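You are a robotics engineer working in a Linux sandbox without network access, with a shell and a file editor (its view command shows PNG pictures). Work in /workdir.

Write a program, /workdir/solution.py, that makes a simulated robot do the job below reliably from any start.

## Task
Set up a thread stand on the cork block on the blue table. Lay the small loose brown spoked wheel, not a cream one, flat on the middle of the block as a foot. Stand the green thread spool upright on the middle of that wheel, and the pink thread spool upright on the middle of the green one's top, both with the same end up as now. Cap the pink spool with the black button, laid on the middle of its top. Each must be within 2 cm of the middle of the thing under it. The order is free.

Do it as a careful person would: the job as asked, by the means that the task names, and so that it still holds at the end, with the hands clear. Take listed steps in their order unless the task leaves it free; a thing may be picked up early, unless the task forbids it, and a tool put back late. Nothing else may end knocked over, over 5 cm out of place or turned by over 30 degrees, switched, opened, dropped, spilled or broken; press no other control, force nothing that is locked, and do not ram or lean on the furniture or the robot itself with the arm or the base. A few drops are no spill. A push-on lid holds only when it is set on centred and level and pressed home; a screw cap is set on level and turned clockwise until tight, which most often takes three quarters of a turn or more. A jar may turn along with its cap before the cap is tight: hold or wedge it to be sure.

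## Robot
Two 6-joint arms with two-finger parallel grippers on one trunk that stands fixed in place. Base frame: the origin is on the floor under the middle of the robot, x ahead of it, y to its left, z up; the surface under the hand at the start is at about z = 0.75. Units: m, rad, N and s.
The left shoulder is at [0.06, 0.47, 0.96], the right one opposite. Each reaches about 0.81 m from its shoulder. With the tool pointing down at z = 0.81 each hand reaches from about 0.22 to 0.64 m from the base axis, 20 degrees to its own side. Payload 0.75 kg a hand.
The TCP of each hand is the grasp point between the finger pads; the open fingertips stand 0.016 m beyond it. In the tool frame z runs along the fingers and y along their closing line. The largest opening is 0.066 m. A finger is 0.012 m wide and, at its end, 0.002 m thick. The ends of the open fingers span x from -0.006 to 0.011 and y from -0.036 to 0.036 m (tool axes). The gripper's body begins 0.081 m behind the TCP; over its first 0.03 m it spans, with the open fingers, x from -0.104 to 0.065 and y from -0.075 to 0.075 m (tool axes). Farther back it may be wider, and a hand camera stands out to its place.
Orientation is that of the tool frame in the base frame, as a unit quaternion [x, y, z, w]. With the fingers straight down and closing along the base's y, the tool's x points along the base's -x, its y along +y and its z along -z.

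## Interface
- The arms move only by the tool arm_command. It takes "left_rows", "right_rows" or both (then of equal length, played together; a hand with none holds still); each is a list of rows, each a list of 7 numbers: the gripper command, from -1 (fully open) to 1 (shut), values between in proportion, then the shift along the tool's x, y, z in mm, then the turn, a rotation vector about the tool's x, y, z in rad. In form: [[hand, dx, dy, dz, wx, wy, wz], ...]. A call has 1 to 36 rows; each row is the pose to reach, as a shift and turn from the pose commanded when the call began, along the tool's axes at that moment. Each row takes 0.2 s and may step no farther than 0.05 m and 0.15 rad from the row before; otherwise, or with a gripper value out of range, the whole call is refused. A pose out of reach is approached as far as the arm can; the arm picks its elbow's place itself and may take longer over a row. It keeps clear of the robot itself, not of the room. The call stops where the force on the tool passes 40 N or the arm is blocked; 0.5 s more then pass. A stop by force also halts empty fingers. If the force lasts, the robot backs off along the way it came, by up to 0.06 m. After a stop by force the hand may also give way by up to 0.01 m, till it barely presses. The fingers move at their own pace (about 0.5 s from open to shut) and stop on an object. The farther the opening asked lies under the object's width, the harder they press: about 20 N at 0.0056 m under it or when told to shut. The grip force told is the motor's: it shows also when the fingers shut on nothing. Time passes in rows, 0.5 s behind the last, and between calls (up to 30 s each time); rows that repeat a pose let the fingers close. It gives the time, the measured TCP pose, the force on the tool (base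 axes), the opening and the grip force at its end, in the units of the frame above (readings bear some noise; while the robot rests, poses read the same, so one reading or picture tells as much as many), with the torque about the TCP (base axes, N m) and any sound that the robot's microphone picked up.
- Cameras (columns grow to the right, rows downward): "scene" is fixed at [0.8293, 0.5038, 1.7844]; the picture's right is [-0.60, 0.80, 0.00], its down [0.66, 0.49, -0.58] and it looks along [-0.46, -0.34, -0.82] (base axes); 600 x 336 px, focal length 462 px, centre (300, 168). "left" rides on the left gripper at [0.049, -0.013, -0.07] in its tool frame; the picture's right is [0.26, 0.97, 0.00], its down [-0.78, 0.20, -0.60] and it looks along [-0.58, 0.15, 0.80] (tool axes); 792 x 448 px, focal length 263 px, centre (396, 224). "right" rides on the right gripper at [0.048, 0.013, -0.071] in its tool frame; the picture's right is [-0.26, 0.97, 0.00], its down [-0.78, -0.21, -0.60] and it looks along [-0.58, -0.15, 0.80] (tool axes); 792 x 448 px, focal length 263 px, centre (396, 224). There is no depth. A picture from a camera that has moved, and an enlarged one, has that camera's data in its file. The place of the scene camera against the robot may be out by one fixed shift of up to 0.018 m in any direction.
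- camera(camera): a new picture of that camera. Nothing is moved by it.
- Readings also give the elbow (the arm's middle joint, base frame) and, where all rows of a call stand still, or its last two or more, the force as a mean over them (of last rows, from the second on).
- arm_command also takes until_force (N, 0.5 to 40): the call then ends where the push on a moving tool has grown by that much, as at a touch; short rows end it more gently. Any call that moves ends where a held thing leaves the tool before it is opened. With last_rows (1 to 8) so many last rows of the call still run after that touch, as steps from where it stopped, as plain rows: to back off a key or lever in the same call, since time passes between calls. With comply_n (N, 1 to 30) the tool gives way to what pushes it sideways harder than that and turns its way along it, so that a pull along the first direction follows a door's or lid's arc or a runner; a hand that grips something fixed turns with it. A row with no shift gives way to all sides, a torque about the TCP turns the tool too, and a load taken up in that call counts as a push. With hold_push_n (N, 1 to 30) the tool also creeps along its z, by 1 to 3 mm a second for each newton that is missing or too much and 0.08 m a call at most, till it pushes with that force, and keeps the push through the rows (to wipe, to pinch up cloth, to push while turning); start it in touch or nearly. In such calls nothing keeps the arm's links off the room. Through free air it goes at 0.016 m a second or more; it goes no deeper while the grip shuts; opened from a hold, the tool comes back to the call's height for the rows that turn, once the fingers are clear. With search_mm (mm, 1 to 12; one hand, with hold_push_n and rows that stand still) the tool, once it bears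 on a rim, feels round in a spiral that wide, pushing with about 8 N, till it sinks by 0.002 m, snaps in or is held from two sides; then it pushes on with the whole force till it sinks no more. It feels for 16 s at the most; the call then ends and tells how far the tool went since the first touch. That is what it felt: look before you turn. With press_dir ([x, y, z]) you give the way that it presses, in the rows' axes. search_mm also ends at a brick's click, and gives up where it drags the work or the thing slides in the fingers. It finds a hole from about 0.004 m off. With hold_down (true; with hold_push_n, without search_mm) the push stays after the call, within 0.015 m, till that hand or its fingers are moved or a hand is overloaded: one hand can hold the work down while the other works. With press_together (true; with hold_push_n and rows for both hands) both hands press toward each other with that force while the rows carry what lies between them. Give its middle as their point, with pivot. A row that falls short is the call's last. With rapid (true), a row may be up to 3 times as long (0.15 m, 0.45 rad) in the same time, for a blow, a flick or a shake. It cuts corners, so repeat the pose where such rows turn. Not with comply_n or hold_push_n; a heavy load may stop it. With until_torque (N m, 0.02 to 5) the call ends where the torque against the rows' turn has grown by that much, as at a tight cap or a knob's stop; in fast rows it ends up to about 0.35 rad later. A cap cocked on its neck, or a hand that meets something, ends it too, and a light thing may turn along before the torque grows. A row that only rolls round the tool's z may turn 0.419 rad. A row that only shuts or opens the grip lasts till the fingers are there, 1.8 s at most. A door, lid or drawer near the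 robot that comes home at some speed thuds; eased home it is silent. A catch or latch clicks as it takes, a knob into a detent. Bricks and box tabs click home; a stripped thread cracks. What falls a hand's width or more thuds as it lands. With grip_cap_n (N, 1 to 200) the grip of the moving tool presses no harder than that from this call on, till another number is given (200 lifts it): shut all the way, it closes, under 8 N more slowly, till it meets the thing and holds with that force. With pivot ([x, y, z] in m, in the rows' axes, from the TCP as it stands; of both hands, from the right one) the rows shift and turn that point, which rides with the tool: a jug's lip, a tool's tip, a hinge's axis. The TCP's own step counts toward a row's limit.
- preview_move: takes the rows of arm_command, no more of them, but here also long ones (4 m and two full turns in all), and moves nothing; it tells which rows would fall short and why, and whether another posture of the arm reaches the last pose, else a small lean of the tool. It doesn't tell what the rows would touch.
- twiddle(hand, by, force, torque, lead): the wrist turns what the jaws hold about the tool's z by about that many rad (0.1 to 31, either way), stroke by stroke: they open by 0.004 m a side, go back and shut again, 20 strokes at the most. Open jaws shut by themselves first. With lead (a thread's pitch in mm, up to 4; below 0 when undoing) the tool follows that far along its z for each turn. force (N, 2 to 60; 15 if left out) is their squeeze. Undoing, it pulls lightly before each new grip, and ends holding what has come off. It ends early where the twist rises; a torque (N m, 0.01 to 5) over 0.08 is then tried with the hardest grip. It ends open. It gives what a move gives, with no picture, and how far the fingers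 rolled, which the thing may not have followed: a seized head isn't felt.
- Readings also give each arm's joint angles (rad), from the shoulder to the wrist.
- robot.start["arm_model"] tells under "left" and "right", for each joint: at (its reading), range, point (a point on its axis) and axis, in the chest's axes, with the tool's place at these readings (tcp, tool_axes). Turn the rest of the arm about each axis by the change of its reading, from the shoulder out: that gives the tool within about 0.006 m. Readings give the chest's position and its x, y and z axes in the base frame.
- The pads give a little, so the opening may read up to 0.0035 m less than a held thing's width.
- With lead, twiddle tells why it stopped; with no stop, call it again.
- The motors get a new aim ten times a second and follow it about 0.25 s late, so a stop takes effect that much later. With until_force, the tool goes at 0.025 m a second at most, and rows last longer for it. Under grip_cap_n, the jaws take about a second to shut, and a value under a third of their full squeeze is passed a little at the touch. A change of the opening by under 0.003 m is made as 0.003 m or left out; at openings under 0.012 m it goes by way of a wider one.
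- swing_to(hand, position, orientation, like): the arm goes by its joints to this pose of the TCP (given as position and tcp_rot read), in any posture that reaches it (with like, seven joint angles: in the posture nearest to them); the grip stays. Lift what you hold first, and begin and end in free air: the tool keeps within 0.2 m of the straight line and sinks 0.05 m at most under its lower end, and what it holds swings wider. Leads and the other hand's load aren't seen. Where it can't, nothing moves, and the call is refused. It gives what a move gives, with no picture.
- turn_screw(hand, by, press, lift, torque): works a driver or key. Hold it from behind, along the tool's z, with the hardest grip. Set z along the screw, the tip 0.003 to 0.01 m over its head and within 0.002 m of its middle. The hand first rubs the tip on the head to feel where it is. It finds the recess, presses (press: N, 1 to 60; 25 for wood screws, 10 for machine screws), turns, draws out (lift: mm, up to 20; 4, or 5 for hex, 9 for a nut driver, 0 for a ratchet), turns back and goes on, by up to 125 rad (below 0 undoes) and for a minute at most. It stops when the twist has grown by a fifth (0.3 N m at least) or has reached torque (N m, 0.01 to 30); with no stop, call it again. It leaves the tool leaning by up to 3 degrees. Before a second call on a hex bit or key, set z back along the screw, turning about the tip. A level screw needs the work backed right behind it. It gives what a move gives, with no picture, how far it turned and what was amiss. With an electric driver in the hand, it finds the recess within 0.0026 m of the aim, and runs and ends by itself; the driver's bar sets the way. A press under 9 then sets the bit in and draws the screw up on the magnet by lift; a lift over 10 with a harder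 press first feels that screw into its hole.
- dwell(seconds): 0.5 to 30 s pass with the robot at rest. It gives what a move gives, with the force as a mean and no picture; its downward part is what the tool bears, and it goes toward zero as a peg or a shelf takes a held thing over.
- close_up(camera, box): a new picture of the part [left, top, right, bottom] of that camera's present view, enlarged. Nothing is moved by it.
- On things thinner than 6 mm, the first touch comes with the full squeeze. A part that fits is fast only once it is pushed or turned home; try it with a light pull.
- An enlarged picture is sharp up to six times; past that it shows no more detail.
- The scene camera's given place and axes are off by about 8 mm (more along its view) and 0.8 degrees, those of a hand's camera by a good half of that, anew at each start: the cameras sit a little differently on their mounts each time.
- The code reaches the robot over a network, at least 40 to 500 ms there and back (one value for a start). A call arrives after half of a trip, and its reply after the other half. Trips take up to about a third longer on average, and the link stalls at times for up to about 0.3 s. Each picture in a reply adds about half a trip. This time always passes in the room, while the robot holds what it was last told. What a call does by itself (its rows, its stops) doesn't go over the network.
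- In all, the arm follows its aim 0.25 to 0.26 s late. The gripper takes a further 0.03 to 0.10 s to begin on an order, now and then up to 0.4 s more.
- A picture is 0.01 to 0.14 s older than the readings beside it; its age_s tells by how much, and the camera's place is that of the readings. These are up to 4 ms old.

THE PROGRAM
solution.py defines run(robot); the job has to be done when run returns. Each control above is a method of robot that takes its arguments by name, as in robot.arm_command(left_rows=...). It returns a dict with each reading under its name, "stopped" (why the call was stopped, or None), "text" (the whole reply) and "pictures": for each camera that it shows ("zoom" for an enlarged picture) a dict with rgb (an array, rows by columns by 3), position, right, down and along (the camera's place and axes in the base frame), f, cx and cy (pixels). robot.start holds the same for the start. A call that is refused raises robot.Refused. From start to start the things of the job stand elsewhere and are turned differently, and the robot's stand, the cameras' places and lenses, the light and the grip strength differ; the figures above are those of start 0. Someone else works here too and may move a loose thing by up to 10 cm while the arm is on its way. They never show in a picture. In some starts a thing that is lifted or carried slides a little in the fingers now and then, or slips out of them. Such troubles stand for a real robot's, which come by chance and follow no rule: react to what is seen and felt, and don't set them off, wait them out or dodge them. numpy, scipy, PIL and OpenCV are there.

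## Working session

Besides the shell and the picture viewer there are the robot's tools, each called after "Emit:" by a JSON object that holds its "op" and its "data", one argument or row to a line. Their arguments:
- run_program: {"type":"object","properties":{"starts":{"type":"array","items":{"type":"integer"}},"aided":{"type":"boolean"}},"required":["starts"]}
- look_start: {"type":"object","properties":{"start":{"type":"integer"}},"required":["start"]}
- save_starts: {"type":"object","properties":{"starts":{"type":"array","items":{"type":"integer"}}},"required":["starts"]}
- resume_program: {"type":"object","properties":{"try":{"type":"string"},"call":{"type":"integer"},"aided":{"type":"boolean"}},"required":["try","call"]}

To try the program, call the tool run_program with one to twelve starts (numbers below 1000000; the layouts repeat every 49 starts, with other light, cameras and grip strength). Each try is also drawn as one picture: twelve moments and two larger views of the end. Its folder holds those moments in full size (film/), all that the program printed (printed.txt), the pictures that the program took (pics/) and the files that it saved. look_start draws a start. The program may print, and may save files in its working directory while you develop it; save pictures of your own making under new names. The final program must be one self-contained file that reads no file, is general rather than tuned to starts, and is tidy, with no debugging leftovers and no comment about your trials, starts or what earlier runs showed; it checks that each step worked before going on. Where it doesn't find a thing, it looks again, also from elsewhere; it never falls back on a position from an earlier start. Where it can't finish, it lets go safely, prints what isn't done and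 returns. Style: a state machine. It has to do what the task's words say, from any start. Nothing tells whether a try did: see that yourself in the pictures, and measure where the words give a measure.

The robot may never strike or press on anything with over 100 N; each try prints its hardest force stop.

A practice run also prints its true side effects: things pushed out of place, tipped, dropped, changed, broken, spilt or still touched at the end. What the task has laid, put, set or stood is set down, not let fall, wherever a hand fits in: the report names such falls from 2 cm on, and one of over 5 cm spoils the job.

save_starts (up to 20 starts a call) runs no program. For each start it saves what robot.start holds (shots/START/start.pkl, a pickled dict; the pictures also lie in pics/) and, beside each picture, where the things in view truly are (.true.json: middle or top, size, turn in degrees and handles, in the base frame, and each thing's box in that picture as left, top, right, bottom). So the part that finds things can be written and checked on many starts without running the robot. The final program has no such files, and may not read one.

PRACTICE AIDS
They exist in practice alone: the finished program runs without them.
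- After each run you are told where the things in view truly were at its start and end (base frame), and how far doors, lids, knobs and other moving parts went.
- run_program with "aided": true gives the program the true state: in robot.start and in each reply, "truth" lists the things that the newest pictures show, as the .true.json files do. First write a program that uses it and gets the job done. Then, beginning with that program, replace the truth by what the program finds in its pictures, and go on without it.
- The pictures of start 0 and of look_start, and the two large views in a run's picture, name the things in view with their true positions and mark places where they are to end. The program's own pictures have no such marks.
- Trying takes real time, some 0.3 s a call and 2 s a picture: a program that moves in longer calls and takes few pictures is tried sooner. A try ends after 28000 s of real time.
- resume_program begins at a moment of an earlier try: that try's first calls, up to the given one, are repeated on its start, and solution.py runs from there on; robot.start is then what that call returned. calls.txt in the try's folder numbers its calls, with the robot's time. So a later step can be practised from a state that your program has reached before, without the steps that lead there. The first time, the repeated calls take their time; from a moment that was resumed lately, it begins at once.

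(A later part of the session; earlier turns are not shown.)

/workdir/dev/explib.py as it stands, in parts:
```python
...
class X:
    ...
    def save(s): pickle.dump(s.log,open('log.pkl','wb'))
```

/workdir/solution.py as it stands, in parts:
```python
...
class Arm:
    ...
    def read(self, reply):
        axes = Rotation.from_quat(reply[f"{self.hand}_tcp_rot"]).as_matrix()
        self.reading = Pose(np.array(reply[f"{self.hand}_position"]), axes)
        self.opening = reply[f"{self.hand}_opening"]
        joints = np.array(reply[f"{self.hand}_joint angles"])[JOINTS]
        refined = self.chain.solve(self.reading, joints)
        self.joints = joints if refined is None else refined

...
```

View /workdir/dev/check138.png

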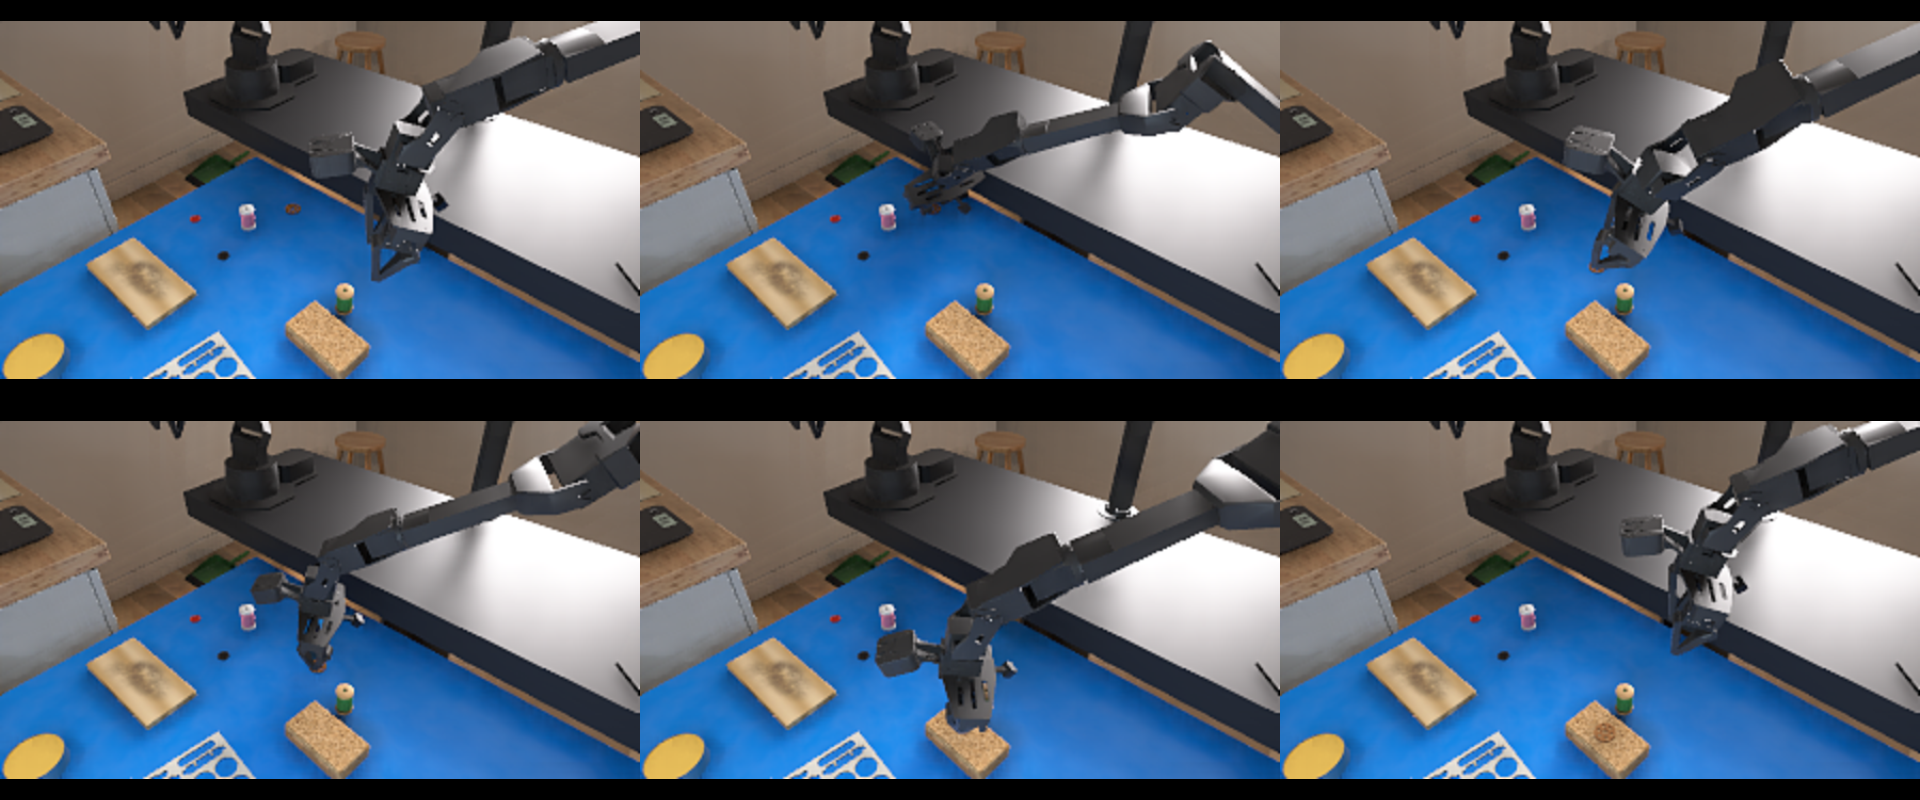

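```bash
cd /workdir && python3 - <<'E'
from PIL import Image, ImageDraw
names=['041_zoom','042_right','045_zoom','046_right','054_right','055_zoom']
S=Image.new('RGB',(640*3,400*2))
for i,n in enumerate(names):
    m=Image.open(f'runs/027_start124/pics/{n}.png').convert('RGB'); m.thumbnail((640,400))
    ImageDraw.Draw(m).text((5,5),n,fill=(255,255,0))
    S.paste(m,((i%3)*640,(i//3)*400))
S.save('dev/check124.png')
E
python3 -c "import ast;ast.parse(open('solution.py').read());print('parses')"; grep -n -E "open\(|truth|pickle|imread|imwrite|np\.load|np\.save" solution.py
```

```text
parses
```

View /workdir/dev/check124.png

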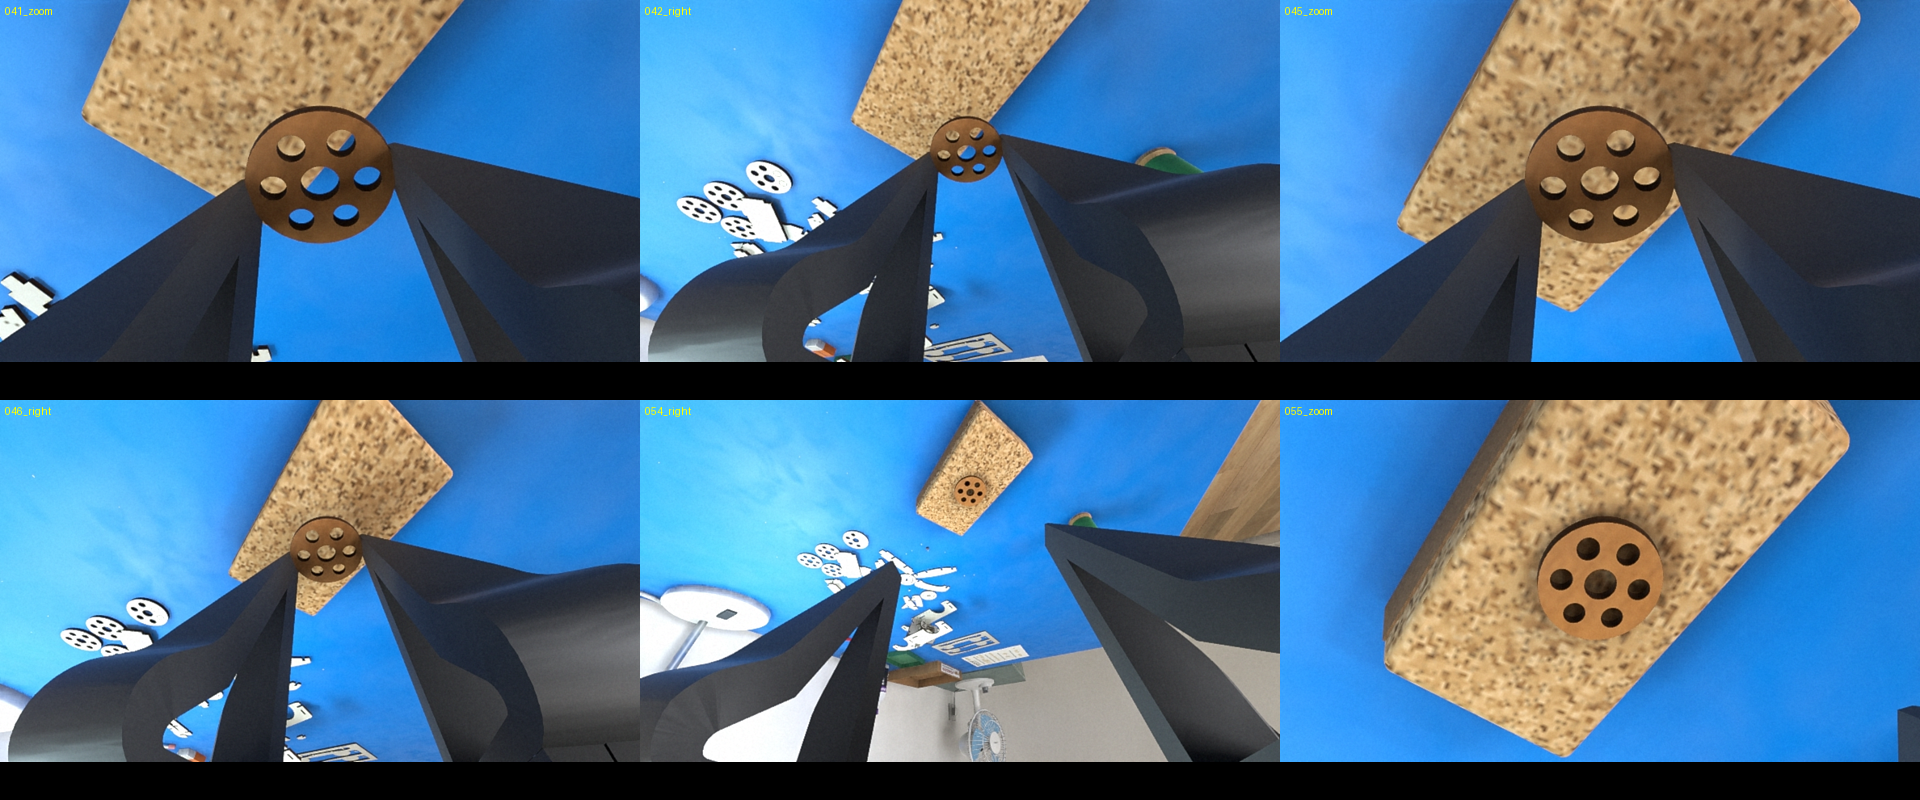

